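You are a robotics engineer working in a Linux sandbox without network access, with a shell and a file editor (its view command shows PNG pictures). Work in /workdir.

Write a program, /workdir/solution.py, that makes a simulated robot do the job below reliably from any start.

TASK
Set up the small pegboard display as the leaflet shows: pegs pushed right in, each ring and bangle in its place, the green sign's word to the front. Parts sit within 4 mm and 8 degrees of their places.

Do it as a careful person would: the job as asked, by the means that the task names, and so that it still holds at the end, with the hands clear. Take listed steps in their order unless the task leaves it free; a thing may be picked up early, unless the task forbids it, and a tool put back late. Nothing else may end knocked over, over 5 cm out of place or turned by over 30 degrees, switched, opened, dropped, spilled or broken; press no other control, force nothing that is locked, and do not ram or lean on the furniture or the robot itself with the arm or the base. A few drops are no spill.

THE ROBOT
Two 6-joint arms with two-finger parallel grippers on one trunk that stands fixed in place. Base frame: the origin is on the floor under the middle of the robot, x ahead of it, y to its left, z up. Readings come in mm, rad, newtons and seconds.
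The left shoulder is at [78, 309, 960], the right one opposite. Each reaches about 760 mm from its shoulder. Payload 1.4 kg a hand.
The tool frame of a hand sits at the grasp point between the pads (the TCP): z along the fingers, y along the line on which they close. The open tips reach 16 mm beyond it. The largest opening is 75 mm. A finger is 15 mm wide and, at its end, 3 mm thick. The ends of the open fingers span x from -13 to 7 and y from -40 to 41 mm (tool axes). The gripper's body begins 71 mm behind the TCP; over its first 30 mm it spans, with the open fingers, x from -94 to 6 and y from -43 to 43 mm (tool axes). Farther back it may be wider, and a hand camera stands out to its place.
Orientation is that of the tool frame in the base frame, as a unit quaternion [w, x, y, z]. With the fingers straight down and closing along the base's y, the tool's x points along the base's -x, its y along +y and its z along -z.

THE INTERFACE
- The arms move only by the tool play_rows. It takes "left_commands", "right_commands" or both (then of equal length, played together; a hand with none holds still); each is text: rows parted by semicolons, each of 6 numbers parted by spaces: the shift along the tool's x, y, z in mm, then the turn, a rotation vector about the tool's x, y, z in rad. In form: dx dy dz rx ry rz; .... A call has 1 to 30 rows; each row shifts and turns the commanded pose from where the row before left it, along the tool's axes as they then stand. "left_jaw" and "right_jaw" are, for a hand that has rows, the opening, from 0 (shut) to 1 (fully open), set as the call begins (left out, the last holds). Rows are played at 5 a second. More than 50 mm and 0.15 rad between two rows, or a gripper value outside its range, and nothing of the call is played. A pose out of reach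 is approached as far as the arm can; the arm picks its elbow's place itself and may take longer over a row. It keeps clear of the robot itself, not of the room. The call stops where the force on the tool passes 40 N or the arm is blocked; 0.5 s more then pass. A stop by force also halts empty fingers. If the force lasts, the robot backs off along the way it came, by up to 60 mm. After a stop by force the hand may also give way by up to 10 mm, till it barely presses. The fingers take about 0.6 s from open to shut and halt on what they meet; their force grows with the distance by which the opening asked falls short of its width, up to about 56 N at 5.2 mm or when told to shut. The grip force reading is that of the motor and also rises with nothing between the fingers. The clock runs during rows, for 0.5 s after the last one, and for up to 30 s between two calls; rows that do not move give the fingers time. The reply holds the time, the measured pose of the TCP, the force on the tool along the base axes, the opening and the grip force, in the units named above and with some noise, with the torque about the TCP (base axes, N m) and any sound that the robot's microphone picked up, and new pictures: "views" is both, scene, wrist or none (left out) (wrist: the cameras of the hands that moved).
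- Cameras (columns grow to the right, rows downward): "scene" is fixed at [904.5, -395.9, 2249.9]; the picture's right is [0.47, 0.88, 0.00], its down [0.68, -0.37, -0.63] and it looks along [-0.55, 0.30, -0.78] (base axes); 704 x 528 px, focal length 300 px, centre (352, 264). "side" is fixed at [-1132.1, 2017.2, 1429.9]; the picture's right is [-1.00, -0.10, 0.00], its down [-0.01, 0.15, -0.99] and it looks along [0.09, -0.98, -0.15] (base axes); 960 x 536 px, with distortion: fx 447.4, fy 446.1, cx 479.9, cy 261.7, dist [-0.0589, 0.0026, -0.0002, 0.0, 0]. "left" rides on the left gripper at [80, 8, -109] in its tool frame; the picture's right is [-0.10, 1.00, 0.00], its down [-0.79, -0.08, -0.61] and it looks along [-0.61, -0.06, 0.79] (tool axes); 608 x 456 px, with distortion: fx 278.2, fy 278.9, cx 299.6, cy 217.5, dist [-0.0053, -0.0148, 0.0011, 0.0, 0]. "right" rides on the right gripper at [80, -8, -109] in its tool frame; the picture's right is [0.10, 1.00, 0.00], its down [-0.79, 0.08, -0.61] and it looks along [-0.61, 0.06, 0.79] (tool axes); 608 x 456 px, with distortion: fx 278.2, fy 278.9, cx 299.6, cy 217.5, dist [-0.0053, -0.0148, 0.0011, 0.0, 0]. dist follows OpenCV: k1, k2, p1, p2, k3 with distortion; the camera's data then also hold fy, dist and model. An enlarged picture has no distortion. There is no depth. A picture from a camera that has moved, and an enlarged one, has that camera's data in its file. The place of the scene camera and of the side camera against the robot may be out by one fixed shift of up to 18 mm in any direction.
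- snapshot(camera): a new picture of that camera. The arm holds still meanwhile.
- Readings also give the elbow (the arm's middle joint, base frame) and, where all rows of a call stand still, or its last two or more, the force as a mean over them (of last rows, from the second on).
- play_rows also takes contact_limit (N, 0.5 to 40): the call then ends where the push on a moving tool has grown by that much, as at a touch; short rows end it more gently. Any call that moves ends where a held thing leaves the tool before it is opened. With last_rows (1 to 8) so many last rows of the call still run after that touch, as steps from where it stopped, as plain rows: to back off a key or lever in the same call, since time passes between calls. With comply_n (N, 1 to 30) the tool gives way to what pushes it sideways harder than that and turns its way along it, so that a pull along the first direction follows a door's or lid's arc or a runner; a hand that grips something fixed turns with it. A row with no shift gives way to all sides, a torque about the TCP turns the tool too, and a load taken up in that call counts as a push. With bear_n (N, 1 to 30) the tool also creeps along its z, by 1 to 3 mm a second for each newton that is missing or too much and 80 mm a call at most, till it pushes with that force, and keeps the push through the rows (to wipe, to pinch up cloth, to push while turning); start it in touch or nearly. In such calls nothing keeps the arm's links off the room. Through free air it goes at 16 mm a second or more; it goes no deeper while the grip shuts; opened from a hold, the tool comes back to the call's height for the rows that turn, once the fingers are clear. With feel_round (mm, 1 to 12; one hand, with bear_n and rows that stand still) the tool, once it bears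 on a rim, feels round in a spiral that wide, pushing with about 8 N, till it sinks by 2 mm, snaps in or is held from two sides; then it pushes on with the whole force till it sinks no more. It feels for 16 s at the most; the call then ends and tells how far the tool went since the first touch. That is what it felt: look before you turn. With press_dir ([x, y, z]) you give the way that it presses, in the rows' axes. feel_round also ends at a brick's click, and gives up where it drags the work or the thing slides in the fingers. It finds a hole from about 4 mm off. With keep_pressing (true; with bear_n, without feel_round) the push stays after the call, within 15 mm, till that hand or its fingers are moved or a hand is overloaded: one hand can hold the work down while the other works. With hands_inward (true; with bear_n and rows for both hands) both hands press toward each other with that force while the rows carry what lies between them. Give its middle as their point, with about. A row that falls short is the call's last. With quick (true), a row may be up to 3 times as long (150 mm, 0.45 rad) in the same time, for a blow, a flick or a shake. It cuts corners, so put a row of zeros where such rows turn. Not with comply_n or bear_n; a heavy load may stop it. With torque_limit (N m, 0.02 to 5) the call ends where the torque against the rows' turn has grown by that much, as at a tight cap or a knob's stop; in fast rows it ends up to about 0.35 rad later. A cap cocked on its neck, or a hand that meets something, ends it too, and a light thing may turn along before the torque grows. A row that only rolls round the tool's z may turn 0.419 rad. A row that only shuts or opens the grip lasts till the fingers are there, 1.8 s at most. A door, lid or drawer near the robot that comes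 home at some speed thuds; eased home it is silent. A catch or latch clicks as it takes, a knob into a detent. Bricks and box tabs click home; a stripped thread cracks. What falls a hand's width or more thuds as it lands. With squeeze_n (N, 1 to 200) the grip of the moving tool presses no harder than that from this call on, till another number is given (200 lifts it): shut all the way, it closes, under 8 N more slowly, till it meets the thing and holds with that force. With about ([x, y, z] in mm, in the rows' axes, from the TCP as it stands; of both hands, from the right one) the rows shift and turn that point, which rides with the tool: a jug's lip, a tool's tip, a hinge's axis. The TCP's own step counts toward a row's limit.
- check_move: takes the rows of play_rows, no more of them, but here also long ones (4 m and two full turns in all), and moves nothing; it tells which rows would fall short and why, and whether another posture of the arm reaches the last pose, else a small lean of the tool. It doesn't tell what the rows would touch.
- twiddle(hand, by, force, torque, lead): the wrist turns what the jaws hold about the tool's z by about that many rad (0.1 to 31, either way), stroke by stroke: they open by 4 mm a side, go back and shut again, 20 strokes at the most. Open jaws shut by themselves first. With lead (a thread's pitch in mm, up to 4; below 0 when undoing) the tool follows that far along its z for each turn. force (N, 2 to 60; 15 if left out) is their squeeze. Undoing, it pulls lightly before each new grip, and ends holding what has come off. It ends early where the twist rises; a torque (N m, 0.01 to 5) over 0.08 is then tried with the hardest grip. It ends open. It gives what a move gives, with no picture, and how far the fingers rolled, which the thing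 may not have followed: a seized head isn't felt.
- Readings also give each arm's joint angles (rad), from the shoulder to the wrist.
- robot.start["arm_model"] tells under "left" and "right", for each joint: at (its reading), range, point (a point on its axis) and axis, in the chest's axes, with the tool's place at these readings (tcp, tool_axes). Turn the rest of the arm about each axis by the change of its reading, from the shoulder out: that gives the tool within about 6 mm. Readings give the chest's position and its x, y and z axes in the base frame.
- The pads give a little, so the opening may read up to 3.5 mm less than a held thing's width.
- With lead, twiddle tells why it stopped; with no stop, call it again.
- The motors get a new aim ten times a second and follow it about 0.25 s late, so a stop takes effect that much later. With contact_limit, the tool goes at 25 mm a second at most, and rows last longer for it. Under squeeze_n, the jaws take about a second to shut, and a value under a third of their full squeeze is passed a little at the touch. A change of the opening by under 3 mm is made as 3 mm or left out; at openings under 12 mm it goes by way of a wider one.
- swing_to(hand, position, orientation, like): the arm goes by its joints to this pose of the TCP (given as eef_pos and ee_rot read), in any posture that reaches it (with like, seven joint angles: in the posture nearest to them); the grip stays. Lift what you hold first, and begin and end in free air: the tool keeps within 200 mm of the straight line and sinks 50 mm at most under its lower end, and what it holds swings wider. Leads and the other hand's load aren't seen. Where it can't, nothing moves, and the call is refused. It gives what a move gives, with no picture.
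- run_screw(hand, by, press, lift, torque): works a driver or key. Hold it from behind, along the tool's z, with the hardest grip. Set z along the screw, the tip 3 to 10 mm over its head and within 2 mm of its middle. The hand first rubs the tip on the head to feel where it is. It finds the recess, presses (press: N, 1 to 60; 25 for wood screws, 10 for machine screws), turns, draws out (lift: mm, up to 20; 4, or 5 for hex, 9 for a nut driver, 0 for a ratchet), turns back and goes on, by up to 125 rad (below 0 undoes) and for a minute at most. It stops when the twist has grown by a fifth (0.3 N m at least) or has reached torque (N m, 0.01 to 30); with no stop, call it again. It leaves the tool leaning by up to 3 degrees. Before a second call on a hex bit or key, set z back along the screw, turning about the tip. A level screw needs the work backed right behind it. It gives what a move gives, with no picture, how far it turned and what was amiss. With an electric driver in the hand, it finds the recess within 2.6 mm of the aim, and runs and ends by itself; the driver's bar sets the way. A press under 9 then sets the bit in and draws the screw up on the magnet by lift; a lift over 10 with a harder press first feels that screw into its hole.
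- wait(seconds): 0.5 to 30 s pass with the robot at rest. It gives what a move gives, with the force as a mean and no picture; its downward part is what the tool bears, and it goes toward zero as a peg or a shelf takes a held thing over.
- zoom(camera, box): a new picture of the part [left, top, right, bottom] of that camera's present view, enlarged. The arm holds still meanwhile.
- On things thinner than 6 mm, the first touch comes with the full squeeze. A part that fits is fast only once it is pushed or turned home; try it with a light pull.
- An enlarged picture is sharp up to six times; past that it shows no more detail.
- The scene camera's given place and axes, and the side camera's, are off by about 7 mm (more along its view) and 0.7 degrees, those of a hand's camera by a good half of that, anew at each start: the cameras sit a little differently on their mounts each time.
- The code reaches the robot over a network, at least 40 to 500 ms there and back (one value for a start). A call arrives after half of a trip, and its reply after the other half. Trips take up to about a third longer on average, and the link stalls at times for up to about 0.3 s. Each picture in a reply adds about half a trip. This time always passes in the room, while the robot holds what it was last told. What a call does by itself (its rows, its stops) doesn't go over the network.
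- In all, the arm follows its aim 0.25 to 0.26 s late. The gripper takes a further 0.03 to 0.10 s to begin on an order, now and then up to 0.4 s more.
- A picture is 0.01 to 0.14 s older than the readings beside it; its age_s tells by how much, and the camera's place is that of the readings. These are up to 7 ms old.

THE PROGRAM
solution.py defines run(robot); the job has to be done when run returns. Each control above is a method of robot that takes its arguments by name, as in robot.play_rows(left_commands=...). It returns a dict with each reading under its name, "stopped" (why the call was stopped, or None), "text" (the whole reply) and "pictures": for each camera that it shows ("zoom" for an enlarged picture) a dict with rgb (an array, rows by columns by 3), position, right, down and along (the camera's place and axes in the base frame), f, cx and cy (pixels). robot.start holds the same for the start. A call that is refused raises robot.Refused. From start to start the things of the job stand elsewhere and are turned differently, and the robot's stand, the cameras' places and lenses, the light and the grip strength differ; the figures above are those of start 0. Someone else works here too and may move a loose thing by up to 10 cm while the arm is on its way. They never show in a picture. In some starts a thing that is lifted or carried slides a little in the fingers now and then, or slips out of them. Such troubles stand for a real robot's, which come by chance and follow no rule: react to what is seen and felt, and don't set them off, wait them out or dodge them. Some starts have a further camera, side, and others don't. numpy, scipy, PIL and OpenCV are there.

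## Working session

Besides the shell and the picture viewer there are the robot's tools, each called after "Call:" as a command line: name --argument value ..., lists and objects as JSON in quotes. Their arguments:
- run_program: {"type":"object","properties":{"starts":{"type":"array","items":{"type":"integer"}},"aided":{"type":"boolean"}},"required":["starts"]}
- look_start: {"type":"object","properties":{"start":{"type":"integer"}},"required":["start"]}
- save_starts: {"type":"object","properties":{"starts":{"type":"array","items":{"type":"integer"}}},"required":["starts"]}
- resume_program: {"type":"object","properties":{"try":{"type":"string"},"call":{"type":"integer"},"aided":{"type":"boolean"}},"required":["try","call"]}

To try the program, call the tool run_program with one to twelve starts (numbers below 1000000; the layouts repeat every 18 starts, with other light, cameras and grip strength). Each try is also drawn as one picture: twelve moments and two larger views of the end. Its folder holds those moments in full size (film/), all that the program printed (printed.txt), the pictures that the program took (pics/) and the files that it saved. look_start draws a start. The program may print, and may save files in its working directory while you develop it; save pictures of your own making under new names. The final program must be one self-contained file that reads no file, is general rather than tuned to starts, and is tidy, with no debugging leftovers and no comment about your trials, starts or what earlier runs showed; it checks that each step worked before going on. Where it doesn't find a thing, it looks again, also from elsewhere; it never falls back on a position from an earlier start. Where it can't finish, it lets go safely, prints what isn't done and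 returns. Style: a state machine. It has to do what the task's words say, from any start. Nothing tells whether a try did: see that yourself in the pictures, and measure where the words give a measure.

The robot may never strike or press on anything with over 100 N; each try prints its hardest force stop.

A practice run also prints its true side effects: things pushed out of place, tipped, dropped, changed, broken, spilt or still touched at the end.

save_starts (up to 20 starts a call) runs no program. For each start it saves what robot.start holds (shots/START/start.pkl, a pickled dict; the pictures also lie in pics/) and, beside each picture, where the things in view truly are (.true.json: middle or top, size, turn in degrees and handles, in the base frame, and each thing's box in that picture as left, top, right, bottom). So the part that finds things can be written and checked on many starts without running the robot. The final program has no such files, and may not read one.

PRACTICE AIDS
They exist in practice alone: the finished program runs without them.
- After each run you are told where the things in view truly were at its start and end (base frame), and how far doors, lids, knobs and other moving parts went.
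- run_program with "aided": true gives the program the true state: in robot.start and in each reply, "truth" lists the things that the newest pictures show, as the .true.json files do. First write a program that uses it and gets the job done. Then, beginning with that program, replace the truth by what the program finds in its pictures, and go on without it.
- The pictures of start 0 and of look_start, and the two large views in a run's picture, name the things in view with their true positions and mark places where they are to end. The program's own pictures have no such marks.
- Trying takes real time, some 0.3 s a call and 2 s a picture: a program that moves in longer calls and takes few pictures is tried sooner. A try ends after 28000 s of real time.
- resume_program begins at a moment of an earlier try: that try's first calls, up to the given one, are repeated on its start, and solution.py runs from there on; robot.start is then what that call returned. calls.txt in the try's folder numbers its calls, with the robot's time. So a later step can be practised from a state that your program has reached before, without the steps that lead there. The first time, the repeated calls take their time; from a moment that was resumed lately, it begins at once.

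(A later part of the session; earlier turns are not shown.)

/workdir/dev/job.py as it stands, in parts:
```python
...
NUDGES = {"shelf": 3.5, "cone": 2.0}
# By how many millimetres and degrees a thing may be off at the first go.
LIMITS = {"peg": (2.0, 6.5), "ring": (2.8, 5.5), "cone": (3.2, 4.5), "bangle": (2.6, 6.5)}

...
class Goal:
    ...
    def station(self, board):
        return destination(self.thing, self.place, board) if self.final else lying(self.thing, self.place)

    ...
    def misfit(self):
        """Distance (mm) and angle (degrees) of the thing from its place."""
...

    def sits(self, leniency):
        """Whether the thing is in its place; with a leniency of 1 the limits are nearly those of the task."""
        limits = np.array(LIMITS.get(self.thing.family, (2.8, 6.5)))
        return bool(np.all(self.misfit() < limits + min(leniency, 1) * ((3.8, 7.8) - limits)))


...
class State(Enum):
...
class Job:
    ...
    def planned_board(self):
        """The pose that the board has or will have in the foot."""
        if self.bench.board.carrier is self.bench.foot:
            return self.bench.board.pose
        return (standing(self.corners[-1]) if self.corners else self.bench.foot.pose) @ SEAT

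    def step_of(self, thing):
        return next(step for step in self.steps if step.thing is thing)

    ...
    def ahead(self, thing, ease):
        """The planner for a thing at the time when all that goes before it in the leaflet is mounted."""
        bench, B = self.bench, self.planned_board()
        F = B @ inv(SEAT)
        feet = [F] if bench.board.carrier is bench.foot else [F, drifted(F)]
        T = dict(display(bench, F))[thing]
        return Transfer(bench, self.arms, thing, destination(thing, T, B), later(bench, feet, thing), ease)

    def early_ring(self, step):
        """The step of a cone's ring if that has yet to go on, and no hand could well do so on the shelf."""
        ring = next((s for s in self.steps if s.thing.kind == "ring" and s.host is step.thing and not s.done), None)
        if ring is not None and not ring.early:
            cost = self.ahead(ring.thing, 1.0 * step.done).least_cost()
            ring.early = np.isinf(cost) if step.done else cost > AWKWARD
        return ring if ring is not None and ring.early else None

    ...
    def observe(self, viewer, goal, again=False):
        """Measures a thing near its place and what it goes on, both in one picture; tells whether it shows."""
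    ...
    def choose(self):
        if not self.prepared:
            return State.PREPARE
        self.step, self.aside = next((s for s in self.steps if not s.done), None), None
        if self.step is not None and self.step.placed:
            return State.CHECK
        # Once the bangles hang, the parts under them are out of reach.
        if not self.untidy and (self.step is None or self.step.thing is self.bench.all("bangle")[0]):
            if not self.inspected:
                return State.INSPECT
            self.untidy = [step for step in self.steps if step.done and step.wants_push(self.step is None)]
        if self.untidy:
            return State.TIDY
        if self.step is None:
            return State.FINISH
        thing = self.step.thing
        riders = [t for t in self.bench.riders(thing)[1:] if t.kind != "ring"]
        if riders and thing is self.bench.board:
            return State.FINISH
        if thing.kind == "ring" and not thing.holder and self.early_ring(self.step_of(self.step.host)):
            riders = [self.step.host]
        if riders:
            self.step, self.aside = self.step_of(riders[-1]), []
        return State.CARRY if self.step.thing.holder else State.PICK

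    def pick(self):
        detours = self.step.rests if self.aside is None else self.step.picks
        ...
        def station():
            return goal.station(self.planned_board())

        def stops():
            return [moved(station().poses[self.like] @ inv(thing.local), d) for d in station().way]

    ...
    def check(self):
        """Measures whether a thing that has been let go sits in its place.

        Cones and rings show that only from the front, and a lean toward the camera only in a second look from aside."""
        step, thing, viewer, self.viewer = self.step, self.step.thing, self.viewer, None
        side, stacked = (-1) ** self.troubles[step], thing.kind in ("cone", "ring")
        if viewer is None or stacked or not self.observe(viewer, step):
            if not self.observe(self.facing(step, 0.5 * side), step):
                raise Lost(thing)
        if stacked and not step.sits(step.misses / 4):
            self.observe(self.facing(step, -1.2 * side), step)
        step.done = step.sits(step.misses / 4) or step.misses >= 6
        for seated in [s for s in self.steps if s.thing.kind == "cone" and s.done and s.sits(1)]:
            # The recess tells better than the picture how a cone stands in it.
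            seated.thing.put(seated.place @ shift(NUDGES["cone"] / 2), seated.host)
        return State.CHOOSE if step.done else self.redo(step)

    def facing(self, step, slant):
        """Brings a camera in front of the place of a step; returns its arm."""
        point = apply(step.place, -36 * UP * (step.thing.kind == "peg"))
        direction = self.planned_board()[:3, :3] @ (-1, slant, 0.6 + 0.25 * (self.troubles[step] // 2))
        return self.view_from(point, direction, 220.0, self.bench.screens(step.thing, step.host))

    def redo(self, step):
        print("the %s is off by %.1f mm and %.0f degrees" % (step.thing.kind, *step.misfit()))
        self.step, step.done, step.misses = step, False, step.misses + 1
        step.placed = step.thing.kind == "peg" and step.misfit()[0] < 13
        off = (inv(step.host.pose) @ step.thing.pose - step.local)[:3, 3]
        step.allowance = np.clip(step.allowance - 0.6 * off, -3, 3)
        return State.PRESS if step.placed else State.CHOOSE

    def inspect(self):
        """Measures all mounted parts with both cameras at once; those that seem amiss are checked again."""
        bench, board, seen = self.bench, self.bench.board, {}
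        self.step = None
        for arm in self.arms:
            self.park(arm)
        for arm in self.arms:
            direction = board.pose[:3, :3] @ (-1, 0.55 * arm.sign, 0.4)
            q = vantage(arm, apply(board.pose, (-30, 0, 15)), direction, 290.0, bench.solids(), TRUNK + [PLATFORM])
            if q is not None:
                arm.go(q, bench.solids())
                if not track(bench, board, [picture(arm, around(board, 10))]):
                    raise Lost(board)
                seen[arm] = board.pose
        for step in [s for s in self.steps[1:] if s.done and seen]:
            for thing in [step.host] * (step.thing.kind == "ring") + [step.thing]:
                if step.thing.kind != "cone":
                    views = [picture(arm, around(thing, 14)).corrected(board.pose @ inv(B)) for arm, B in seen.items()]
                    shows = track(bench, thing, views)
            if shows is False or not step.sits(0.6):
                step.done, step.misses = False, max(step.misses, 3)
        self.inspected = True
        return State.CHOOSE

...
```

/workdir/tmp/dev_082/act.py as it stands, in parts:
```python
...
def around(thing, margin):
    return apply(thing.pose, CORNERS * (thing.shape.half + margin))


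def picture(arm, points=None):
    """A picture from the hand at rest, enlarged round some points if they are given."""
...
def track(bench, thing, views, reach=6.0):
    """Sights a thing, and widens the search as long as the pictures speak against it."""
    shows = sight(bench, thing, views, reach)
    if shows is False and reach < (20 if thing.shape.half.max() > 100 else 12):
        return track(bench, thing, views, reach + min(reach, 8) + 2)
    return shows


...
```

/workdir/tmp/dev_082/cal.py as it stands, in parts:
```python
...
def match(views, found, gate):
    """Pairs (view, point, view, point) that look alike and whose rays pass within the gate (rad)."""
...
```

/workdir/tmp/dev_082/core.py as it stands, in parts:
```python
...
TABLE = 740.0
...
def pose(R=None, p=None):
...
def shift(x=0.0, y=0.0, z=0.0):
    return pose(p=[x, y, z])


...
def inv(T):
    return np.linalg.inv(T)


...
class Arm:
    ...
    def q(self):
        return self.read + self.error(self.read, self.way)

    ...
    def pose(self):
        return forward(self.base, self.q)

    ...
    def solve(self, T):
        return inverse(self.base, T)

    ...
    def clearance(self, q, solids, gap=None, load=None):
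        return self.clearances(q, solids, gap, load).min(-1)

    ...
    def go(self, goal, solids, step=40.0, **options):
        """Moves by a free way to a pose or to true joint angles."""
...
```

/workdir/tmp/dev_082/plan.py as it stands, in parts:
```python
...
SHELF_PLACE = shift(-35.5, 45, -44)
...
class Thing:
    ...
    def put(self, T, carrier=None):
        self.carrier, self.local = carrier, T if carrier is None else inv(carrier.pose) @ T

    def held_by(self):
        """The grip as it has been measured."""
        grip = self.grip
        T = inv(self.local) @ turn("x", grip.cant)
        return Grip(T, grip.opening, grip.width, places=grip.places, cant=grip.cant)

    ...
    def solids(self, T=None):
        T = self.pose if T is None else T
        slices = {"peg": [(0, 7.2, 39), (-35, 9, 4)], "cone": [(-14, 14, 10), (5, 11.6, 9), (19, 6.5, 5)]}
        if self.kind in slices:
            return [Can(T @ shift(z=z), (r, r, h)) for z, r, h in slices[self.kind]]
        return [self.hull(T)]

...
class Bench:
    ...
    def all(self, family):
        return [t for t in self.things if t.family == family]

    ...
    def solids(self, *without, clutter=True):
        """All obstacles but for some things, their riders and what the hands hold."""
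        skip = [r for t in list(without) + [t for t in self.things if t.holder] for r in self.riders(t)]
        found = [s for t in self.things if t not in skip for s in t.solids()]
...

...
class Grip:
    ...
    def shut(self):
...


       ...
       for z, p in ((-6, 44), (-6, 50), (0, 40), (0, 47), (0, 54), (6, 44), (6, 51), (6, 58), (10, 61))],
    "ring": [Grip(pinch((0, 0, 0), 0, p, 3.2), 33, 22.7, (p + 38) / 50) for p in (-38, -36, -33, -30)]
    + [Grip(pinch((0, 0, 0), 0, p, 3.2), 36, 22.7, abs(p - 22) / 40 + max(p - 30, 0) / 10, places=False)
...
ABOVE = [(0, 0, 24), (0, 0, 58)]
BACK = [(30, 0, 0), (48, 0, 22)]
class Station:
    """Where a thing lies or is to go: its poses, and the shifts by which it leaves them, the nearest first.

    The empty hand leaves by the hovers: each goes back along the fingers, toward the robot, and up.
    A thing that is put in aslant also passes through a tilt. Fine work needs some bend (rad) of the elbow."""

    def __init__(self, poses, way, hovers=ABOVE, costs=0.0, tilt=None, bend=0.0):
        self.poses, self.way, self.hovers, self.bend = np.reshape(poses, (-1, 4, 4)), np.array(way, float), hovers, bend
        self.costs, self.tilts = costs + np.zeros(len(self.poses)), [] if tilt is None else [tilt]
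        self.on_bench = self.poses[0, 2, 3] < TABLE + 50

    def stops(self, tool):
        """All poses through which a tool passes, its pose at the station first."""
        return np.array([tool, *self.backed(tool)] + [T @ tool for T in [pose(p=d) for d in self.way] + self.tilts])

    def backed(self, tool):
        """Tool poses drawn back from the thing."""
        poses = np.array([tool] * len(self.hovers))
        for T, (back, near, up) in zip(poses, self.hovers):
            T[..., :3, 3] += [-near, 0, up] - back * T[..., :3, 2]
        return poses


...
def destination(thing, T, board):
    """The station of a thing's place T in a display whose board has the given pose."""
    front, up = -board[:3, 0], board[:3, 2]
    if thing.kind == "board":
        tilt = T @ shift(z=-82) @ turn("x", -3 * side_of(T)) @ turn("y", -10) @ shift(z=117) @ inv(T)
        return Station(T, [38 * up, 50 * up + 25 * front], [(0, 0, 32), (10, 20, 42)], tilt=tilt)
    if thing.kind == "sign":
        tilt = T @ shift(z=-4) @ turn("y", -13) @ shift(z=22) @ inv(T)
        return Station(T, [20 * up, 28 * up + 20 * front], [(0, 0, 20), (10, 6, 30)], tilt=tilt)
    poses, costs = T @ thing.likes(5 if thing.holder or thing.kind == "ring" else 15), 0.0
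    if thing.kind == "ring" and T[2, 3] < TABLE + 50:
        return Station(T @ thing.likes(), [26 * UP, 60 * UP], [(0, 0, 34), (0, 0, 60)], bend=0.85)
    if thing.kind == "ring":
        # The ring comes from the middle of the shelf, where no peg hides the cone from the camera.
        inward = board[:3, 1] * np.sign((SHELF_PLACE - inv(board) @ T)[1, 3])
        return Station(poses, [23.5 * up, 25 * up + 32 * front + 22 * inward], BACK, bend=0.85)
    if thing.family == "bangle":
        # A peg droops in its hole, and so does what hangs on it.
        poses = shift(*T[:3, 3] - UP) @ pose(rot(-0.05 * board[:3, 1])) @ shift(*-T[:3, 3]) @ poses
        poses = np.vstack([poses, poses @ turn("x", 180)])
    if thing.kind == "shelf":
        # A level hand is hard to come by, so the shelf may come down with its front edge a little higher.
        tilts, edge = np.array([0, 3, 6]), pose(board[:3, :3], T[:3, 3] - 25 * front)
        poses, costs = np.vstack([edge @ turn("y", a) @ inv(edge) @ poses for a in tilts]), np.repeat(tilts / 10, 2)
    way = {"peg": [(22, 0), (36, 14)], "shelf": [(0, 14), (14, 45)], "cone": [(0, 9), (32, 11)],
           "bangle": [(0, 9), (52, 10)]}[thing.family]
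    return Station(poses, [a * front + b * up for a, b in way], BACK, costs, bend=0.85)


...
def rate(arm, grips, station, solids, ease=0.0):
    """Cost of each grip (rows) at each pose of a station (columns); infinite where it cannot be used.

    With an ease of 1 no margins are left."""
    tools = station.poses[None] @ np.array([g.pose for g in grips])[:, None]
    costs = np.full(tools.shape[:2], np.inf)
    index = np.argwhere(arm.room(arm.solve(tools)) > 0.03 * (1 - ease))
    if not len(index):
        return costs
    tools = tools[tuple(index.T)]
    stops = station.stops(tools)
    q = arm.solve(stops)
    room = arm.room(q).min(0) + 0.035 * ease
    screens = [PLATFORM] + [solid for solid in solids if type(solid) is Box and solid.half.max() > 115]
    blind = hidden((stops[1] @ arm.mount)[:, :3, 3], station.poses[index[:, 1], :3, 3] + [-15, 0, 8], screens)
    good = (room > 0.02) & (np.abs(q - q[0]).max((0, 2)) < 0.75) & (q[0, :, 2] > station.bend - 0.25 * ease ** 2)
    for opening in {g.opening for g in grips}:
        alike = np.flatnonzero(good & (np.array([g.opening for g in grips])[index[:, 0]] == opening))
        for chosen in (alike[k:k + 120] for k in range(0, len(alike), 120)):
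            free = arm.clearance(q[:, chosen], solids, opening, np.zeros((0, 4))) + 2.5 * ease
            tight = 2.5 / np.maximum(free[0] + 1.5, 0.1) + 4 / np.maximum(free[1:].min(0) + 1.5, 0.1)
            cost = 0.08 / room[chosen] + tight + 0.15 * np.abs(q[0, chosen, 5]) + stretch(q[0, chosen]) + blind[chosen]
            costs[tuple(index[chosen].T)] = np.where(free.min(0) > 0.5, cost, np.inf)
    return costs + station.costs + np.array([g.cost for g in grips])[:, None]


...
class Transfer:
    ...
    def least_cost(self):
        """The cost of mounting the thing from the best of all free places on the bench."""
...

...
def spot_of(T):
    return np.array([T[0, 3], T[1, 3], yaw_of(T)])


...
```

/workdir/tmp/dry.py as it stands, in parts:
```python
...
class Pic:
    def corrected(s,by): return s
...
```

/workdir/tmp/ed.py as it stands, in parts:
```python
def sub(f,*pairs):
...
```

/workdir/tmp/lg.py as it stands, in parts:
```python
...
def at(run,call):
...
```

```bash
cd /workdir/tmp && cat ev.py; python ev.py < t082.txt | cut -c1-260; for s in 204 205 206 207 209 211 212 214 215 216 220; do echo $s $(grep "inspect" ../runs/082_start$s/log.txt | tail -1 | sed 's/.*shelf/shelf/'); done
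```

```text
"true end offsets from pasted numbers: name | F x y z yaw | B x y z | parts: kind letter + x y z ..."
from tru import *
AB=dict(p='display peg',S='ring shelf',c='ring cone',r='wide band ring',b='resin bangle',G='header sign')
for line in sys.stdin:
    w=line.split()
    if not w: continue
    items=[];k=None;buf=[]
    for x in w[1:]:
        if x.isalpha(): k=x
        else:
            buf.append(float(x))
            if len(buf)==(4 if k=='F' else 3): items.append((k,np.array(buf))); buf=[]
    d=dict(items); R=turn('z',(d['F'][3]+180)%180-90)
    # the yaw is rounded; refine it within half a degree from the y-symmetric parts
    def offs(B): 
        out=[]
        for k,p in items:
            if k in AB:
                e=apply(inv(B),p)-places()[AB[k]]; n=np.linalg.norm(e,axis=1).argmin(); out.append((k+str(n),e[n]))
        return out
    for name,B in (('foot',pose(p=d['F'][:3])@R@SEAT),('board',pose(p=d['B'])@R)):
        o=offs(B); o.sort(key=lambda x:-np.linalg.norm(x[1]))
        print(w[0],name,'B%s'%apply(inv(B),d['B']) if name=='foot' else '',' '.join('%s %.1f%s'%(k,np.linalg.norm(e),e) for k,e in o[:4]))
204 foot B[-1.3 -1.2  0.5] p5 3.8[-3.6  0.6 -1. ] b1 3.5[-2.8 -1.8 -1. ] b3 3.3[-1.8 -2.6 -1. ] p4 3.2[-3.  -0.2 -1. ]
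204 board  S0 3.4[ 1.6 -0.4 -3. ] p5 3.3[-2.4  1.8 -1.5] c1 3.0[ 1.3 -1.  -2.5] c0 2.8[ 1.   0.6 -2.5]
205 foot B[-1.2 -0.6  0.5] p3 3.6[-3.4 -1.  -1. ] b0 3.5[-2.7 -2.  -1. ] p5 2.8[-2.6  0.3 -1. ] p4 2.7[-2.5 -0.4 -1. ]
205 board  S0 3.1[ 0.7 -0.  -3. ] c0 2.7[ 0.1  1.1 -2.5] r0 2.7[ 0.1  1.1 -2.5] c1 2.7[ 0.4 -0.9 -2.5]
206 foot B[-1.9  1.   0.5] p3 4.3[-4.1  0.3 -1. ] p5 4.0[-3.7  1.1 -1. ] p4 4.0[-3.7  1.1 -1. ] b1 3.5[-3.3 -0.9 -1. ]
206 board  S0 3.3[ 1.  -0.8 -3. ] c0 3.0[ 1.   1.3 -2.5] c1 2.8[ 1.1 -0.7 -2.5] r1 2.8[ 1.1 -0.7 -2.5]
207 foot B[-1.   0.8  0.5] p5 4.3[-3.7  0.1 -2. ] G0 3.6[-2.8  2.1  0.7] p4 3.4[-3.2 -0.6 -1. ] b1 3.3[-2.5 -1.9 -1. ]
207 board  p5 3.8[-2.7 -0.6 -2.5] b1 3.4[-1.5 -2.6 -1.5] S0 3.1[ 0.7 -0.3 -3. ] c0 3.0[ 1.3  1.2 -2.5]
209 foot B[-1.2 -0.7  0.5] p5 3.6[-3.4 -0.5 -1. ] p1 2.9[-1.8 -1.2 -2. ] p3 2.8[-2.5  0.7 -1. ] p0 2.8[-1.8 -0.5 -2. ]
209 board  S0 3.3[ 1.3 -0.4 -3. ] b1 3.0[ 0.1  2.6 -1.5] c1 3.0[ 1.5 -0.5 -2.5] b3 2.8[-0.8  2.2 -1.5]
211 foot B[-1.1  0.5  0.5] p3 3.8[-3.3 -0.2 -2. ] c0 3.7[-0.4  3.1 -2. ] S0 3.1[ 0.   1.9 -2.5] p5 3.1[-2.8  0.6 -1. ]
211 board  c0 3.7[ 0.6  2.6 -2.5] S0 3.5[ 1.1  1.4 -3. ] p3 3.4[-2.2 -0.7 -2.5] c1 3.2[ 1.2  1.6 -2.5]
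212 foot B[-1.9  0.6  0.5] p5 4.5[-3.9  2.  -1. ] p3 3.9[-3.2 -0.7 -2. ] p4 3.6[-3.3  1.1 -1. ] p2 3.5[-3.   1.5 -1. ]
212 board  c0 3.9[ 2.1 -2.1 -2.5] S0 3.8[ 2.2 -0.7 -3. ] b3 3.2[ 1.3  2.5 -1.5] r0 3.2[ 1.3 -1.5 -2.5]
214 foot B[-1.6 -0.4  0.5] p3 4.4[-3.8 -1.1 -2. ] p0 3.9[-2.9 -1.6 -2. ] p4 3.5[-3.3 -0.3 -1. ] b0 2.9[-2.7  0.1 -1. ]
214 board  p3 3.4[-2.2 -0.7 -2.5] S0 3.3[ 1.  -0.8 -3. ] p0 3.1[-1.4 -1.2 -2.5] c0 2.9[ 1.4 -0.1 -2.5]
215 foot B[-1.1  0.6  0.5] p4 4.1[-3.2  1.5 -2. ] G0 3.4[-2.3  2.4  0.7] p5 3.4[-3.   1.1 -1. ] p3 3.2[-3.   0.6 -1. ]
215 board  p4 3.4[-2.1  0.9 -2.5] S0 3.1[ 0.3  0.8 -3. ] p1 2.6[ 0.1  0.8 -2.5] r1 2.6[-0.3  0.6 -2.5]
216 foot B[-1.9  0.4  0.5] b0 5.2[-3.6  3.6 -1. ] p3 4.4[-4.   1.6 -1. ] p4 4.1[-3.8  1.2 -1. ] p0 3.1[-2.3  0.4 -2. ]
216 board  b0 4.0[-1.8  3.2 -1.5] c0 3.3[ 1.6  1.3 -2.5] c1 3.0[ 1.6  0.1 -2.5] p3 2.8[-2.1  1.2 -1.5]
220 foot B[-1.6  0.5  0.5] p5 4.7[-4.2  0.4 -2. ] b1 3.7[-1.7  3.1 -1. ] p3 3.5[-3.3 -1.  -1. ] p4 3.5[-3.   1.6 -1. ]
220 board  p5 3.7[-2.7 -0.1 -2.5] c1 3.4[ 1.9  1.3 -2.5] r1 3.2[ 1.   1.7 -2.5] b0 3.1[ 0.7 -2.6 -1.5]
204 shelf 2.1/3 cone 2.5/0 cone 1.7/1 ring 0.4/0 ring 0.4/1 orange 2.4/2 teal 2.2/2 pink 3.1/2 purple 2.2/2 sign 1.6/0
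205 shelf 3.0/3 cone 1.2/1 cone 2.0/1 ring 0.2/1 ring 0.3/2 orange 1.7/3 teal 3.3/3 pink 2.6/3 purple 2.5/2 sign 1.1/1
206 shelf 2.8/3 cone 2.3/1 cone 1.9/1 ring 0.2/0 ring 0.4/1 orange 1.4/2 teal 1.5/2 pink 1.6/3 purple 2.2/2 sign 1.3/0
207 shelf 2.0/3 cone 2.3/1 cone 2.1/1 ring 0.5/1 ring 0.2/2 orange 2.0/2 teal 2.3/2 pink 0.9/2 purple 1.0/3 sign 1.0/0
209 shelf 2.9/4 cone 2.5/1 cone 2.2/1 ring 0.5/1 ring 0.2/0 orange 2.0/2 teal 3.0/2 pink 1.2/1 purple 3.0/2 sign 2.3/0
211 shelf 3.0/3 cone 2.2/1 cone 1.7/1 ring 0.4/2 ring 0.2/0 orange 2.1/5 teal 2.1/2 pink 2.1/2 purple 2.8/2 sign 1.1/0
212 shelf 3.0/3 cone 1.9/0 cone 1.4/1 ring 0.4/2 ring 0.1/1 orange 2.4/2 teal 1.8/2 pink 4.2/2 purple 3.3/2 sign 2.1/1
214 shelf 3.6/3 cone 2.4/0 cone 1.8/0 ring 0.2/1 ring 0.2/1 orange 1.9/1 teal 3.3/1 pink 3.5/1 purple 2.4/2 sign 2.2/1
215 shelf 2.2/3 cone 2.1/1 cone 1.2/1 ring 0.2/2 ring 0.3/4 orange 2.1/2 teal 1.8/3 pink 2.6/2 purple 2.7/2 sign 1.5/0
216 shelf 2.2/2 cone 2.3/0 cone 1.3/0 ring 0.4/0 ring 0.3/1 orange 2.3/1 teal 1.4/2 pink 2.6/3 purple 1.4/2 sign 1.3/0
220 shelf 2.6/3 cone 3.2/8 cone 2.4/1 ring 0.2/1 ring 0.1/1 orange 2.8/3 teal 3.0/2 pink 1.4/2 purple 2.4/3 sign 1.5/1
```

```bash
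cd /workdir/tmp && cat > e1.py <<'EOF'
from ed import *
sub('job.py',
'"cone": (3.2, 4.5)','"cone": (3.2, 3.6)',
'''        if stacked and not step.sits(step.misses / 4):
            self.observe(self.facing(step, -1.2 * side), step)
        step.done = step.sits(step.misses / 4) or step.misses >= 6
        for seated in [s for s in self.steps if s.thing.kind == "cone" and s.done and s.sits(1)]:
            # The recess tells better than the picture how a cone stands in it.
            seated.thing.put(seated.place @ shift(NUDGES["cone"] / 2), seated.host)
        return State.CHOOSE if step.done else self.redo(step)
''','''        # Putting a ring on may have tipped its cone onto the rim of the recess.
        under = [s for s in self.steps if thing.kind == "ring" and s.thing is step.host and s.done]
        if stacked and not (step.sits(step.misses / 4) and all(s.upright() for s in under)):
            self.observe(self.facing(step, -1.2 * side), step)
        step.done = step.sits(step.misses / 4) or step.misses >= 6
        if under and not under[0].upright():
            return self.redo(under[0])
        for seated in [s for s in self.steps if s.thing.kind == "cone" and s.done and s.sits(1)]:
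            # The recess tells better than the picture how a cone stands in it.
            seated.thing.put(seated.place @ shift(NUDGES["cone"] / 2), seated.host)
        return State.CHOOSE if step.done else self.redo(step)
''',
'''    def sits(self, leniency):
''','''    def upright(self):
        """Whether a cone stands in its recess and not on the rim, as far as it is still worth another go."""
        return self.misfit()[1] < 4.5 + 0.6 * self.misses or self.misses >= 6

    def sits(self, leniency):
''',
'''            for thing in [step.host] * (step.thing.kind == "ring") + [step.thing]:
                if step.thing.kind != "cone":
                    views = [picture(arm, around(thing, 14)).corrected(board.pose @ inv(B)) for arm, B in seen.items()]
                    shows = track(bench, thing, views)
            if shows is False or not step.sits(0.6):
''','''            views = [picture(arm, around(step.thing, 14)).corrected(board.pose @ inv(B)) for arm, B in seen.items()]
            shows = track(bench, step.thing, views)
            if shows and step.thing.kind == "cone" and not step.upright():
                return self.redo(step)
            if shows is False or not step.sits(0.6):
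''',
'''        if thing.kind == "ring" and not thing.holder and self.early_ring(self.step_of(self.step.host)):
            riders = [self.step.host]
        if riders:
''','''        if thing.kind == "ring" and not thing.holder and self.early_ring(self.step_of(self.step.host)):
            riders = [self.step.host]
        if thing.kind in ("shelf", "cone", "ring") and not thing.holder:
            hanging = [t for t in self.bench.all("bangle") if t.carrier is self.bench.board]
            riders += [t for t in hanging if abs((t.local - SHELF_PLACE)[1, 3]) < thing.shape.half[1] + 60]
        if riders:
''')
sub('plan.py',
'''    for opening in {g.opening for g in grips}:
        alike = np.flatnonzero(good & (np.array([g.opening for g in grips])[index[:, 0]] == opening))
        for chosen in (alike[k:k + 120] for k in range(0, len(alike), 120)):
            free = arm.clearance(q[:, chosen], solids, opening, np.zeros((0, 4))) + 2.5 * ease
''','''    jaws, first, bare = np.array([(g.opening, g.width) for g in grips]), len(station.hovers) + 1, np.zeros((0, 4))
    for opening, width in np.unique(jaws, axis=0):
        alike = np.flatnonzero(good & np.all(jaws[index[:, 0]] == (opening, width), 1))
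        for chosen in (alike[k:k + 120] for k in range(0, len(alike), 120)):
            free = arm.clearance(q[:, chosen], solids, opening, bare) + 2.5 * ease
            if station.narrow:
                free[first] = arm.clearance(q[first, chosen], solids, width, bare) + 2.5 * ease
''',
'''    A thing that is put in aslant also passes through a tilt. Fine work needs some bend (rad) of the elbow."""

    def __init__(self, poses, way, hovers=ABOVE, costs=0.0, tilt=None, bend=0.0):
''','''    A thing that is put in aslant also passes through a tilt. Fine work needs some bend (rad) of the elbow.
    On a narrow way the shut fingers may meet what the open ones would straddle."""

    def __init__(self, poses, way, hovers=ABOVE, costs=0.0, tilt=None, bend=0.0, narrow=False):
''',
'''        self.on_bench = self.poses[0, 2, 3] < TABLE + 50
''','''        self.on_bench, self.narrow = self.poses[0, 2, 3] < TABLE + 50, narrow
''',
'''25 * up + 32 * front + 22 * inward], BACK, bend=0.85)''','''25 * up + 32 * front + 22 * inward], BACK, bend=0.85, narrow=True)''')
EOF
python e1.py; grep -n "def clearance" -A22 ../dev/core.py; grep -n "def hand_balls" -B22 -A14 ../dev/core.py; grep -n "^KINDS" -A16 ../dev/*.py | cut -c1-170; sed -n 60,100p dry.py
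```

```text
367:    def clearances(self, q, solids, gap=None, load=None):
368-        """Distances (mm) of the arm and what it holds from the table, the trunk, its own shoulder and each solid."""
369-        balls = hand_balls(self.gap if gap is None else gap)
370-        centres, radii = arm_balls(self.base, q, np.vstack([balls, self.load if load is None else load]))
371-        table, others = (centres[..., 2] - radii).min(-1) - TABLE + 3, distances(centres, radii, solids)
372-        centres, radii = arm_balls(self.stand, self.to_read(q), balls)
373-        trunk = least_distance(centres[..., 4:, :], radii[4:] + 14 * (radii[4:] > 35), TRUNK)
374-        own = ball_gap(centres[..., len(LINKS):, :], balls[:, 3], centres[..., :2, :], radii[:2])
375-        return np.concatenate([np.stack([table, trunk, own], -1), others], -1)
376-
377:    def clearance(self, q, solids, gap=None, load=None):
378-        return self.clearances(q, solids, gap, load).min(-1)
379-
380-    def apart(self, q, gap=None, load=None, other=None):
381-        """Least distance from the other arm."""
382-        load = self.load if load is None else load
383-        mine, r = arm_balls(self.base, q, np.vstack([hand_balls(self.gap if gap is None else gap), load]))
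384-        o = self.other
385-        theirs, s = arm_balls(o.base, o.q if other is None else other, np.vstack([hand_balls(o.gap), o.load]))
386-        return ball_gap(mine, r, theirs, s)
387-
388-    def route(self, goal, solids, margin=18.0, upright=None):
389-        """A free way through joint space to the goal, as a list of corners."""
390-        start = self.q
391-
392-        def free(q):
393-            return np.c_[self.clearances(q, solids), self.apart(q) - 15]
394-
395-        ends = np.array([start, goal])
396-        near = free(ends) - 2
397-
398-        def tipped(q):
399-            """Whether an axis of the tool that is to stay upright leans much, and more than at the ends."""
154-    middles = [(points[..., i, :] + points[..., i + 1, :]) / 2 for i in range(1, 5)] + [tool]
155-    torque = np.zeros(np.shape(q))
156-    for last, (mass, middle) in enumerate(zip((1.2, 1.0, 0.45, 0.4, 0.7), middles), 1):
157-        arm = np.cross(middle[..., None, :] - points, -9.81e-3 * mass * UP)
158-        torque += (arm * axes).sum(-1) * (np.arange(6) <= last)
159-    return torque
160-
161-
162-# ---------------------------------------------------------------- collision model
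163-
164-FIN = np.array([(x, 0.9 * r - 2, z, r) for x, z, r in (
165-    (-3, 12, 4), (2, 12, 4), (-8, 3, 5), (1, 3, 5), (-14, -9, 6), (0, -9, 6), (-22, -22, 7), (-2, -22, 7),
166-    (-33, -30, 9), (-3, -37, 9), (-48, -42, 10), (-27, -55, 11), (-5, -55, 11), (-82, -67, 12), (-65, -55, 12))]
167-    + [(-89, 4, -66, 6), (-89, 20, -66, 6)])
168-PALM = np.array([(x, y, -82, 13) for x in (-82, -58, -32, -7) for y in (-31, 0, 31)]
169-                + [(2, y, -75, 5) for y in np.linspace(-37, 37, 9)]
170-                + [(-44, 0, -115, 32), (-44, 0, -150, 32), (-44, 0, -180, 32), (-82, 0, -102, 15),
171-                   (20, 0, -105, 13), (55, 0, -115, 13), (96, 0, -126, 24)], float)
172-# Radii of the spheres along the upper arm, the forearm and the wrist.
173-LINKS = [45] * 4 + [40] * 7 + [42, 30]
174-
175-
176:def hand_balls(gap):
177-    """Spheres (x, y, z, radius) in the tool frame that stand for the gripper and its camera."""
178-    fin = FIN + [0, gap / 2, 0, 0]
179-    return np.vstack([fin * [1, -1, 1, 1], fin, PALM])
180-
181-
182-def arm_balls(base, q, balls):
183-    """Centres (..., n, 3) and radii of the arm's spheres together with the tool's spheres."""
184-    points, axes, T = chain(base, q)
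185-    shoulder, elbow, knuckle, wrist = (points[..., i, :] for i in (1, 2, 3, 4))
186-    links = ([shoulder + (elbow - shoulder) * t for t in (0.1, 0.4, 0.7, 1.0)]
187-             + [elbow + (knuckle - elbow) * t for t in np.linspace(0.25, 1, 7)]
188-             + [wrist - 62 * axes[..., 4, :], (wrist + knuckle) / 2 - 45 * axes[..., 4, :]])
189-    tool = balls[:, :3] @ np.swapaxes(T[..., :3, :3], -1, -2) + T[..., None, :3, 3]
190-    return np.concatenate([np.stack(links, -2), tool], -2), np.r_[LINKS, balls[:, 3]]
../dev/find.py:9:KINDS = {"foot": (FOOT, "foot", [(0, 17.0, 360)]),
../dev/find.py-10-         "board": (BOARD, "board", [(0, 125.0, 180)]),
../dev/find.py-11-         "shelf": (SHELF, "shelf", [(0, 8.5, 180), (180, 8.5, 180), (90, 25.0, 360)]),
../dev/find.py-12-         "sign": (SIGN, "green", [(0, 22.3, 180), (90, 15.8, 360), (180, 22.3, 180)]),
../dev/find.py-13-         "peg": (PEG, "peg", [(90, 19.0, 360), (92, 7.8, 360)]),
../dev/find.py-14-         "cone": (CONE, "cone", [(0, 24.0, 0), (105, 9.9, 360), (96, 12.4, 360)]),
../dev/find.py-15-         "ring": (RING, "gold", [(0, 4.5, 0), (90, 11.4, 180)])}
../dev/find.py:16:KINDS.update({colour: (BANGLE, colour, [(0, 8.0, 0)]) for colour in ("orange", "teal", "pink", "purple")})
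../dev/find.py-17-COUNTS = {"peg": 6, "cone": 2, "ring": 2}
../dev/find.py-18-BENCH = (160, 860, -480, 520)
../dev/find.py-19-CELL = 2.0
../dev/find.py-20-
../dev/find.py-21-
../dev/find.py-22-def votes(picture, grid, views, boxes=(), steep=2):
../dev/find.py-23-    """Mean, over the views that see them, of a picture's values at the points of a grid."""
../dev/find.py-24-    total, weights = 0.0, 0.0
../dev/find.py-25-    for view in views:
../dev/find.py-26-        weight = (view.sample(view.open, grid) > 250) * np.abs(unit(grid - view.eye)[..., 2]) ** steep
../dev/find.py-27-        if len(boxes):
../dev/find.py-28-            weight[weight > 0] *= ~hidden(view.eye, grid[weight > 0], boxes)
../dev/find.py-29-        if weight.any():
../dev/find.py-30-            total, weights = total + weight * view.sample(picture(view), grid), weights + weight
../dev/find.py-31-    return (total / (weights + 0.012 * len(views)) + 0 * grid[..., 0]).astype(np.float32)
../dev/find.py-32-
        if state is State.SLIDE: s.log.append('slide%s'%spot_of(s.bench.foot.pose).round().tolist())
        if state is State.PLACE and not s.goal.final: s.log.append('rest%s'%th.pose[:2,3].round().astype(int).tolist())
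        if time.time()-t>15: s.log.append('(%s %.0fs)'%(state.name,time.time()-t))
        if len(s.log)>150: return None
        return n
for L in map(int,sys.argv[1:]):
    t0=time.time(); COUNT[:]=0,0; j=J(L)
    try: j.run(State.PREPARE)
    except Exception: traceback.print_exc()
    import re
    print('L%d'%L,re.sub(r'\| peg:\w+ > ','',' '.join(j.log)).replace('TROUBLE','\n   TROUBLE').replace(', ',',').replace('.0','').replace('| ','').replace(' rest',''),COUNT,'%.0fs %dMB'%(time.time()-t0,__import__('resource').getrusage(0).ru_maxrss/1000),flush=True)
```

```bash
cd /workdir/tmp && export OMP_NUM_THREADS=1 OPENBLAS_NUM_THREADS=1 && (timeout 570 python dry.py 4 22 40 > d1.txt 2>&1 & timeout 570 python dry.py 2 7 8 > d2.txt 2>&1; wait); cat d1.txt d2.txt | cut -c1-600
```

```text
L4 (PREPARE 18s) ~shelf:l2[594,338] ~sign:l2[356,184] slide[527,45,23] board:l2 q1.3 shelf:l10 > cone:r7 {4.2}[356,114] ring:r8 q1.5 cone:l3 q1.5 cone:r7 {3.9}[425,-124] {3.9} cone:l2 {3.9}[580,254] {3.9} cone:l1 {3.9} q1.3 {3.3} ring:r8[356,114] {3.3} ring:l2 q1.1 orange:r7 teal:r9 pink:r0 purple:r2[453,-137] purple:l4 sign:l3 q1.1 [616, 265] 134s 205MB
L22 ~shelf:l2[594,338] ~sign:l2[356,184] slide[522,43,24] board:l2 q1.3 shelf:l10 > cone:r7 {4.3}[342,114] ring:r8 q1.6 cone:l3 q1.5 cone:r7 {4}[426,2] ring:r0 q1.5 cone:l2 q1.4 orange:r7 teal:r9 pink:r0 purple:r2[453,-136] purple:l4 sign:l3 q1 [574, 253] 103s 207MB
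L40 (PREPARE 16s) ~shelf:l2[594,338] ~sign:l2[356,184] slide[529,42,23] board:l2 q1.2 shelf:l10 > cone:r7 {4.5}[356,114] ring:r8 q1.6 cone:l3 q1.4 cone:r7 {3.9}[425,-124] {3.9} cone:l2 {3.9} q1.4 {3.3} ring:r8[356,114] {3.7} ring:l2 q1 orange:r7 teal:r9 pink:r0 purple:r8[399,-210] purple:l4 sign:l3 q1 [598, 259] 113s 209MB
L2 (PREPARE 20s) slide[508,-24,12] board:l3 q1.2 shelf:r6 > {3} cone:l2 {3} q1.4 cone:r6 {3}[272,170] {3} cone:l1 {3} q1.4 {2.3} ring:r7[272,128] {2.3} ring:l0 q1.3 {2.4} ring:r7[272,128] {2.4} ring:l0 q1.1 orange:l3 teal:r0 pink:l4 purple:r6 sign:l4 q1 [549, 241] 126s 205MB
L7 ~cone:l6[328,86] slide[499,-43,12] board:l3 q1.2 shelf:r6 > {3.2} cone:l0 {3.2} q1.5 cone:r6 {3.1}[244,156] {3.1} cone:l1 {3.1} q1.3 {2.4} ring:r7[244,156] {2.4} ring:l0 q1.2 {2.5} ring:r7[244,156] {2.5} ring:l0 q1.1 orange:r0 teal:r0 pink:l3 purple:r6 sign:l4 q1.1 [569, 247] 136s 268MB
L8 (PREPARE 17s) ~cone:l10[230,156] ~cone:r7[594,-208] slide[533,74,23] board:l2 q1.3 shelf:l6 > {3.1} cone:l2 {3.1} q1.6 cone:r6 {3}[244,184] {3} cone:l1 {3} q1.4 {2.3} ring:r7[244,156] {2.3} ring:l0 q1.4 {2.4} ring:r8[244,156] {2.3} ring:l0 q1.3 orange:r7 teal:r8 pink:l3 purple:l4 sign:l22 q0.9 [585, 253] 158s 268MB
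```

```bash
cd /workdir/tmp && export OMP_NUM_THREADS=1 OPENBLAS_NUM_THREADS=1 && cat > t301.py <<'EOF'
from lg import *
np.set_printoptions(precision=1,suppress=True,linewidth=220)
j,state,E,m=at(sys.argv[1],int(sys.argv[2])); th=j.step.thing; a=th.holder
st=j.step.station(j.planned_board()); sol=j.bench.solids(th)
for name,g in [('held',th.held_by().shut())]+[(k,GRIPS['ring'][k]) for k in range(4)]:
  for a in j.arms:
    c=rate(a,[g],st,sol,0.7)[0]; o=[]
    for k in np.argsort(c)[:4]:
        if np.isinf(c[k]): break
        tool=st.poses[k]@g.pose; q=a.solve(st.stops(tool)); d=j.bench.board.pose[:3,:3].T@tool[:3,2]
        o.append('c%.1f h%.0f shut %.1f open %s q2 %.2f'%(c[k],np.degrees(np.arctan2(d[1],d[0])),a.clearance(q[3],sol,g.width,np.zeros((0,4))),a.clearance(q,sol,g.opening,np.zeros((0,4)))[[0,1,2,4]],q[0,2]))
    print(name,a.name,' | '.join(o))
EOF
python t301.py 082_start220 957; python t301.py 081_start202 927
```

```text
held left c2.2 h17 shut 0.7 open [ 2.3 11.9  4.7  9.4] q2 1.15 | c2.9 h22 shut 0.8 open [ 2.3 12.9  4.   7. ] q2 1.01
held right 
0 left c1.6 h14 shut 3.4 open [ 2.6 17.5  6.6 16.2] q2 1.29 | c1.7 h19 shut 5.2 open [ 2.6 17.5  7.9 14. ] q2 1.14 | c1.8 h9 shut 1.7 open [ 2.6 17.1  4.3 18.5] q2 1.41 | c2.2 h5 shut 0.6 open [ 2.6 16.3  2.6 20.7] q2 1.53
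0 right 
1 left c1.8 h14 shut 2.1 open [ 2.6 16.2  5.6 14.8] q2 1.28 | c1.8 h19 shut 3.7 open [ 2.6 17.5  6.6 12.6] q2 1.14 | c2.2 h9 shut 0.2 open [ 2.6 15.   3.2 17.1] q2 1.40 | c3.0 h23 shut 2.5 open [ 2.6 16.7  5.1 10.3] q2 0.98
1 right 
2 left c2.1 h14 shut 0.6 open [ 2.6 13.5  4.3 12.7] q2 1.26 | c2.1 h18 shut 1.6 open [ 2.6 15.   4.9 10.5] q2 1.13 | c3.4 h23 shut 0.3 open [ 2.6 13.7  3.1  8.2] q2 0.99
2 right 
3 left c2.9 h18 shut -0.1 open [ 0.6 12.   3.9  8.4] q2 1.13 | c3.0 h14 shut -0.7 open [ 0.8 10.3  3.2 10.6] q2 1.25
3 right 
held left c2.2 h17 shut 0.7 open [ 2.2 11.9  4.5  9.8] q2 1.16 | c3.0 h22 shut 0.2 open [ 1.8 13.   3.5  7.5] q2 1.02
held right 
0 left c1.5 h14 shut 3.8 open [ 2.6 17.5  6.8 16.9] q2 1.29 | c1.6 h19 shut 5.8 open [ 2.6 17.5  8.4 14.7] q2 1.14 | c1.7 h9 shut 2.2 open [ 2.6 17.5  4.7 19.2] q2 1.41 | c2.1 h5 shut 1.2 open [ 2.6 17.1  3.2 20.7] q2 1.53
0 right 
1 left c1.7 h14 shut 2.4 open [ 2.6 16.8  5.9 15.5] q2 1.28 | c1.8 h19 shut 4.3 open [ 2.6 17.5  7.1 13.3] q2 1.14 | c2.1 h9 shut 0.6 open [ 2.6 15.6  3.5 17.8] q2 1.40 | c2.7 h4 shut -0.6 open [ 2.6 14.8  1.6 20. ] q2 1.51
1 right 
2 left c2.1 h18 shut 2.2 open [ 2.6 15.2  5.4 11.1] q2 1.14 | c2.1 h14 shut 0.8 open [ 2.6 13.9  4.5 13.4] q2 1.27 | c3.2 h23 shut 0.8 open [ 2.6 14.5  3.6  9. ] q2 0.99
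2 right 
3 left c2.6 h18 shut 0.4 open [ 1.  12.   4.3  9. ] q2 1.13 | c2.8 h14 shut -0.6 open [ 1.5 10.4  3.4 11.3] q2 1.25
3 right 
```

```bash
cd /workdir/tmp && export OMP_NUM_THREADS=1 OPENBLAS_NUM_THREADS=1 && cat > e1.py <<'EOF'
from ed import *
sub('plan.py','(p + 38) / 50) for p in (-38, -36, -33, -30)]','(p + 38) / 20) for p in (-38, -36)]')
EOF
python e1.py; (nohup python dry.py 4 0 1 2 3 5 6 7 8 22 > d1.txt 2>&1 &  nohup python dry.py 9 10 11 12 13 14 15 16 17 28 > d2.txt 2>&1 & ) ; sleep 570; cat d1.txt d2.txt | cut -c1-600
```

```text
L4 ~shelf:l2[594,338] ~sign:l2[356,184] slide[527,45,23] board:l2 q1.3 shelf:l10 > cone:r7 {4.2}[356,114] ring:r6 q1.5 cone:l3 q1.5 cone:r7 {3.9}[425,-124] {3.9} cone:l2 {3.9}[580,254] {3.9} cone:l1 {3.9} q1.3 {3.3} ring:r6[356,114] {3.3} ring:l6[594,212] {3.3} ring:l0 q1.1 orange:r7 teal:r9 pink:r0 purple:r2[453,-108] purple:l3 sign:l3 q1.1 [634, 271] 121s 205MB
L0 ~shelf:l2[398,254] ~sign:l3[678,366] slide[531,95,32] board:l2 q1.5 shelf:l5 > cone:r7 {3.4}[454,2] {3.4} cone:l3 {3.4} q1.6 cone:r8 {inf}[356,212] ring:r6 q0.8 cone:l0 q1.4 {2.7} ring:r6[356,198] {2.6} ring:l0 q1.4 orange:r2 teal:r8 pink:r0 purple:r9 sign:l3 q1.2 [589, 253] 105s 207MB
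L1 (PREPARE 16s) slide[506,76,28] board:l2 q1.5 shelf:r11 > cone:r7 {3.1}[300,240] {3.1} cone:l1 {3.1} q1.7 cone:r6 {2.8}[230,212] {2.8} cone:l0 {2.8} q1.4 {2.3} ring:r6[244,226] {2.3} ring:l0 q1.4 {2.2} ring:r6[244,226] {2.2} ring:l0 q1.3 orange:l3 teal:l3 pink:l3 purple:l4 sign:l3 q1.3 [547, 245] 124s 223MB
L2 (PREPARE 16s) slide[508,-24,12] board:l3 q1.2 shelf:r6 > {3} cone:l2 {3} q1.4 cone:r6 {3}[272,170] {3} cone:l1 {3} q1.4 {2.3} ring:r5[272,128] {2.3} ring:l0 q1.3 {2.4} ring:r5[272,128] {2.4} ring:l0 q1.1 orange:l3 teal:r0 pink:l4 purple:r6 sign:l4 q1 [549, 241] 112s 223MB
L9 (PREPARE 17s) slide[487,-45,9] board:l3 q1.2 shelf:r7 > cone:r7 {3.2}[328,212] {3.2} cone:l2 {3.2} q1.5 {3.1} cone:r2 {3.1} q1.8 {2.4} ring:r0 q1.6 {2.5} ring:r5[300,128] {2.5} ring:l0 q1.1 orange:r8 teal:r0 pink:r0 purple:r2[327,-207] purple:l3 sign:l4 q1.1 [547, 241] 101s 205MB
L10 ~teal:r2[383,74] ~pink:r2[523,-66] ~pink:l3[592,410] ~purple:r3[535,-38] ~purple:l9[662,307] ~cone:r15[426,-152] ~ring:r5[384,-124] ~ring:r8[440,114] slide[661,-89,-157] slide[661,-88,-133] slide[663,-93,-72] slide[550,-224,-31] board:l6 > q1.4 shelf:l6 > cone:r6 {inf}[468,-68] cone:l6[370,-12] ring:l5 q1.7 cone:r2 q1.3 {inf} ring:r6 q2.1 cone:r3 q1.2 orange:r9 teal:l2 pink:l3 purple:l4 sign:l3[552,156] sign:l2[412,114] sign:r8 q1.2 [759, 306] 147s 263MB
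L11 (PREPARE 17s) slide[478,-7,11] board:l2 q1.3 shelf:l2[258,240] shelf:r11 > cone:r6 {2.9}[230,184] {2.9} cone:l2 {2.9} q1.6 {2.7} cone:r2 {2.7} q1.7 {2.2} ring:r5[230,184] {2.2} ring:l0 q1.5 {2.1} ring:r5[244,184] {2.1} ring:l0 q1.3 orange:r0 teal:r0 pink:l3 purple:l4 sign:l4 q1.3 [567, 247] 114s 263MB
L12 (PREPARE 16s) ~sign:l3[412,-180] ~cone:r6[370,212] ~cone:r6[524,-194] slide[571,105,168] slide[572,104,78] slide[529,89,32] board:l2 q1.4 shelf:l10 > {3.1} cone:l1 {3.1} q1.7 cone:r7 {3}[314,198] {3} cone:l0 {3} q1.5 {2.3} ring:r6[328,156] {2.3} ring:l0 q1.3 {2.4} ring:r7[328,156] {2.4} ring:l0 q1.1 orange:r7 teal:r8 pink:l3 purple:r8[442,-40] purple:l3 sign:l4 q1.4 [660, 271] 164s 263MB
```

```bash
cd /workdir/tmp && export OMP_NUM_THREADS=1 OPENBLAS_NUM_THREADS=1 && python t301.py 082_start216 1052 | cut -c1-250; cat > t302.py <<'EOF'
from lg import *
import re
np.set_printoptions(precision=1,suppress=True,linewidth=220)
for run in sys.argv[1:]:
    calls=[int(m[1]) for l in open('/workdir/runs/%s/log.txt'%run) for m in [re.match(r'\[(\d+)\] PICK cone',l)] if m]
    j,state,E,m=at(run,calls[-1])
    print(run,'L%d'%(int(run.split('start')[1])%18),spot_of(j.bench.foot.pose),['%.1f'%j.ahead(r,0).least_cost() for r in j.bench.all('ring')],flush=True)
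EOF
python t302.py 082_start216 077_start144 082_start204 082_start205 082_start206 082_start212 081_start200 080_start174; cat d1.txt d2.txt | grep -v "^L[0129] \|^L1[012] \|^L4 " | cut -c1-600
```

```text
held left c1.7 h14 shut 3.6 open [ 2.2 16.6  6.7 16.4] q2 1.23 | c1.7 h9 shut 1.9 open [ 2.2 16.6  4.5 18.5] q2 1.36 | c1.9 h18 shut 5.5 open [ 2.2 16.6  8.2 14.2] q2 1.08 | c2.0 h4 shut 0.8 open [ 2.2 16.4  2.8 20.2] q2 1.48
held right 
0 left c1.5 h10 shut 3.2 open [ 2.6 17.5  5.8 19.1] q2 1.35 | c1.6 h14 shut 4.9 open [ 2.6 17.5  7.9 16.9] q2 1.21 | c1.7 h5 shut 2.1 open [ 2.6 17.5  4.2 20.7] q2 1.47 | c1.9 h0 shut 1.7 open [ 2.6 17.3  3.4 21.7] q2 1.58
0 right 
1 left c1.8 h14 shut 3.5 open [ 2.6 17.5  6.9 15.5] q2 1.21 | c1.8 h10 shut 1.7 open [ 2.6 16.4  4.6 17.7] q2 1.34 | c2.1 h5 shut 0.4 open [ 2.6 15.5  2.7 20. ] q2 1.46 | c2.2 h19 shut 3.9 open [ 2.6 17.5  6.6 13.3] q2 1.06
1 right 
2 left 
2 right 
3 left 
3 right 
082_start216 L0 [530.9 109.   34.3] ['3.4', '3.3']
077_start144 L0 [526.7  98.6  33.5] ['3.5', '3.3']
082_start204 L6 [484.6  81.   16.8] ['2.9', '2.9']
082_start205 L7 [494.8 -41.7  12.8] ['3.4', '3.3']
082_start206 L8 [527.1  84.6  29.5] ['3.4', '3.1']
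082_start212 L14 [557.4  67.6  32.2] ['4.4', 'inf']
081_start200 L2 [498.9 -19.7  24.8] ['4.9', 'inf']
080_start174 L12 [532.9 111.2  37.3] ['3.4', '3.2']
L3 (PREPARE 18s) ~cone:r12[580,-180] slide[597,155,28] board:l3 q1.1 shelf:l10 > cone:r6 {2.9}[328,128] {2.9} cone:l2 {2.9} q1.5 cone:r7 {3.1}[356,198] {3.1} cone:l1 {3.1} q1.4 {2.2} ring:r6[328,170] {2.2} ring:l0 q1.4 {2.4} ring:r6[328,170] {2.4} ring:l0 q1.3 orange:r8 teal:r2 pink:r1 purple:r9 sign:l14 q1 [586, 253] 132s 236MB
```

```bash
cd /workdir/tmp && sleep 420; cat d1.txt d2.txt | grep -v "^L[01239] \|^L1[012] \|^L4 " | cut -c1-600; pgrep -f dry.py
```

```text
L5 (PREPARE 25s) slide[541,14,17] board:l3 q1.1 shelf:l10 > cone:r7 {3.4}[328,156] {3.4} cone:l1 {3.4} q1.5 cone:r6 {3.3}[328,170] {3.3} cone:l1 {3.3} q1.3 {2.5} ring:r5[314,142] {2.5} ring:l0 q1.2 {2.7} ring:r6[328,170] {2.7} ring:l0 q1.1 orange:r2 teal:r0 pink:r0 purple:r0 sign:l4 q1 [565, 247] 118s 236MB
L6 (PREPARE 15s) slide[494,79,15] board:l2 q1.4 shelf:l0[314,86] shelf:r6 > cone:r6 {2.9}[286,170] {2.9} cone:l2 {2.9} q1.9 {2.9} cone:r2 {2.9} q1.1 {2.2} ring:l0 q1.8 {2.3} ring:r0 q1.1 orange:r1 teal:r7 pink:l2 purple:l4 sign:l3 q1.2 [524, 235] 99s 236MB
L7 ~cone:l6[328,86] slide[499,-43,12] board:l3 q1.2 shelf:r6 > {3.2} cone:l0 {3.2} q1.5 cone:r6 {3.1}[244,156] {3.1} cone:l1 {3.1} q1.3 {2.4} ring:r5[244,156] {2.4} ring:l0 q1.2 {2.5} ring:r5[244,156] {2.5} ring:l0 q1.1 orange:r0 teal:r0 pink:l3 purple:r6 sign:l4 q1.1 [569, 247] 123s 273MB
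L13 (PREPARE 17s) ~cone:l10[314,408] slide[524,87,23] board:l2 q1.3 shelf:l10 > {3} cone:l2 {3} q1.7 cone:r7 {2.9}[370,240] {2.9} cone:l1 {2.9} q1.5 {2.3} ring:r7[328,240] {2.3} ring:l0 q1.5 {2.3} ring:r7[328,240] {2.3} ring:l0 q1.5 orange:r8 teal:r8 pink:l4 purple:r0 sign:l3 q1.2 [566, 247] 131s 263MB
L14 (PREPARE 22s) ~cone:l10[342,380] slide[545,88,28] board:l2 q1.2 shelf:l6 > {3.5} cone:l1 {3.5} q1.6 cone:l6 {3.2}[370,310] {3.2} cone:l0 {3.2} q1.3 {2.5} ring:r5[286,184] {2.5} ring:l0 q1.3 {2.5} ring:r6[286,184] {2.5} ring:l0 q1.1 orange:l2 teal:r8 pink:l3 purple:l4 sign:l3 q1.2 [564, 247] 123s 263MB
L15 (PREPARE 16s) slide[522,11,16] board:l3 q1.2 shelf:l5 > cone:r7 {2.9}[258,254] {2.9} cone:l2 {2.9} q1.4 cone:r6 {3}[230,156] {3} cone:l1 {3} q1.3 {2.1} ring:r5[230,184] {2.1} ring:l0 q1.4 {2.4} ring:r5[258,156] {2.4} ring:l0 q1.2 orange:r7 teal:r0 pink:l3 purple:r6 sign:l4 q1 [564, 247] 117s 263MB
L16 ~cone:l6[440,44] slide[580,123,20] board:l7 q1.1 shelf:l10 > {3} cone:l2 {3} q1.6 cone:r7 {3.1}[342,198] {3.1} cone:l0 {3.1} q1.3 {2.3} ring:r6[328,184] {2.3} ring:l0 q1.5 {2.4} ring:r6[328,184] {2.4} ring:l0 q1.4 orange:r8 teal:r8 pink:l3 purple:r9 sign:l2[482,-96] sign:l4 q0.9 [585, 253] 110s 306MB
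4322
4323
```

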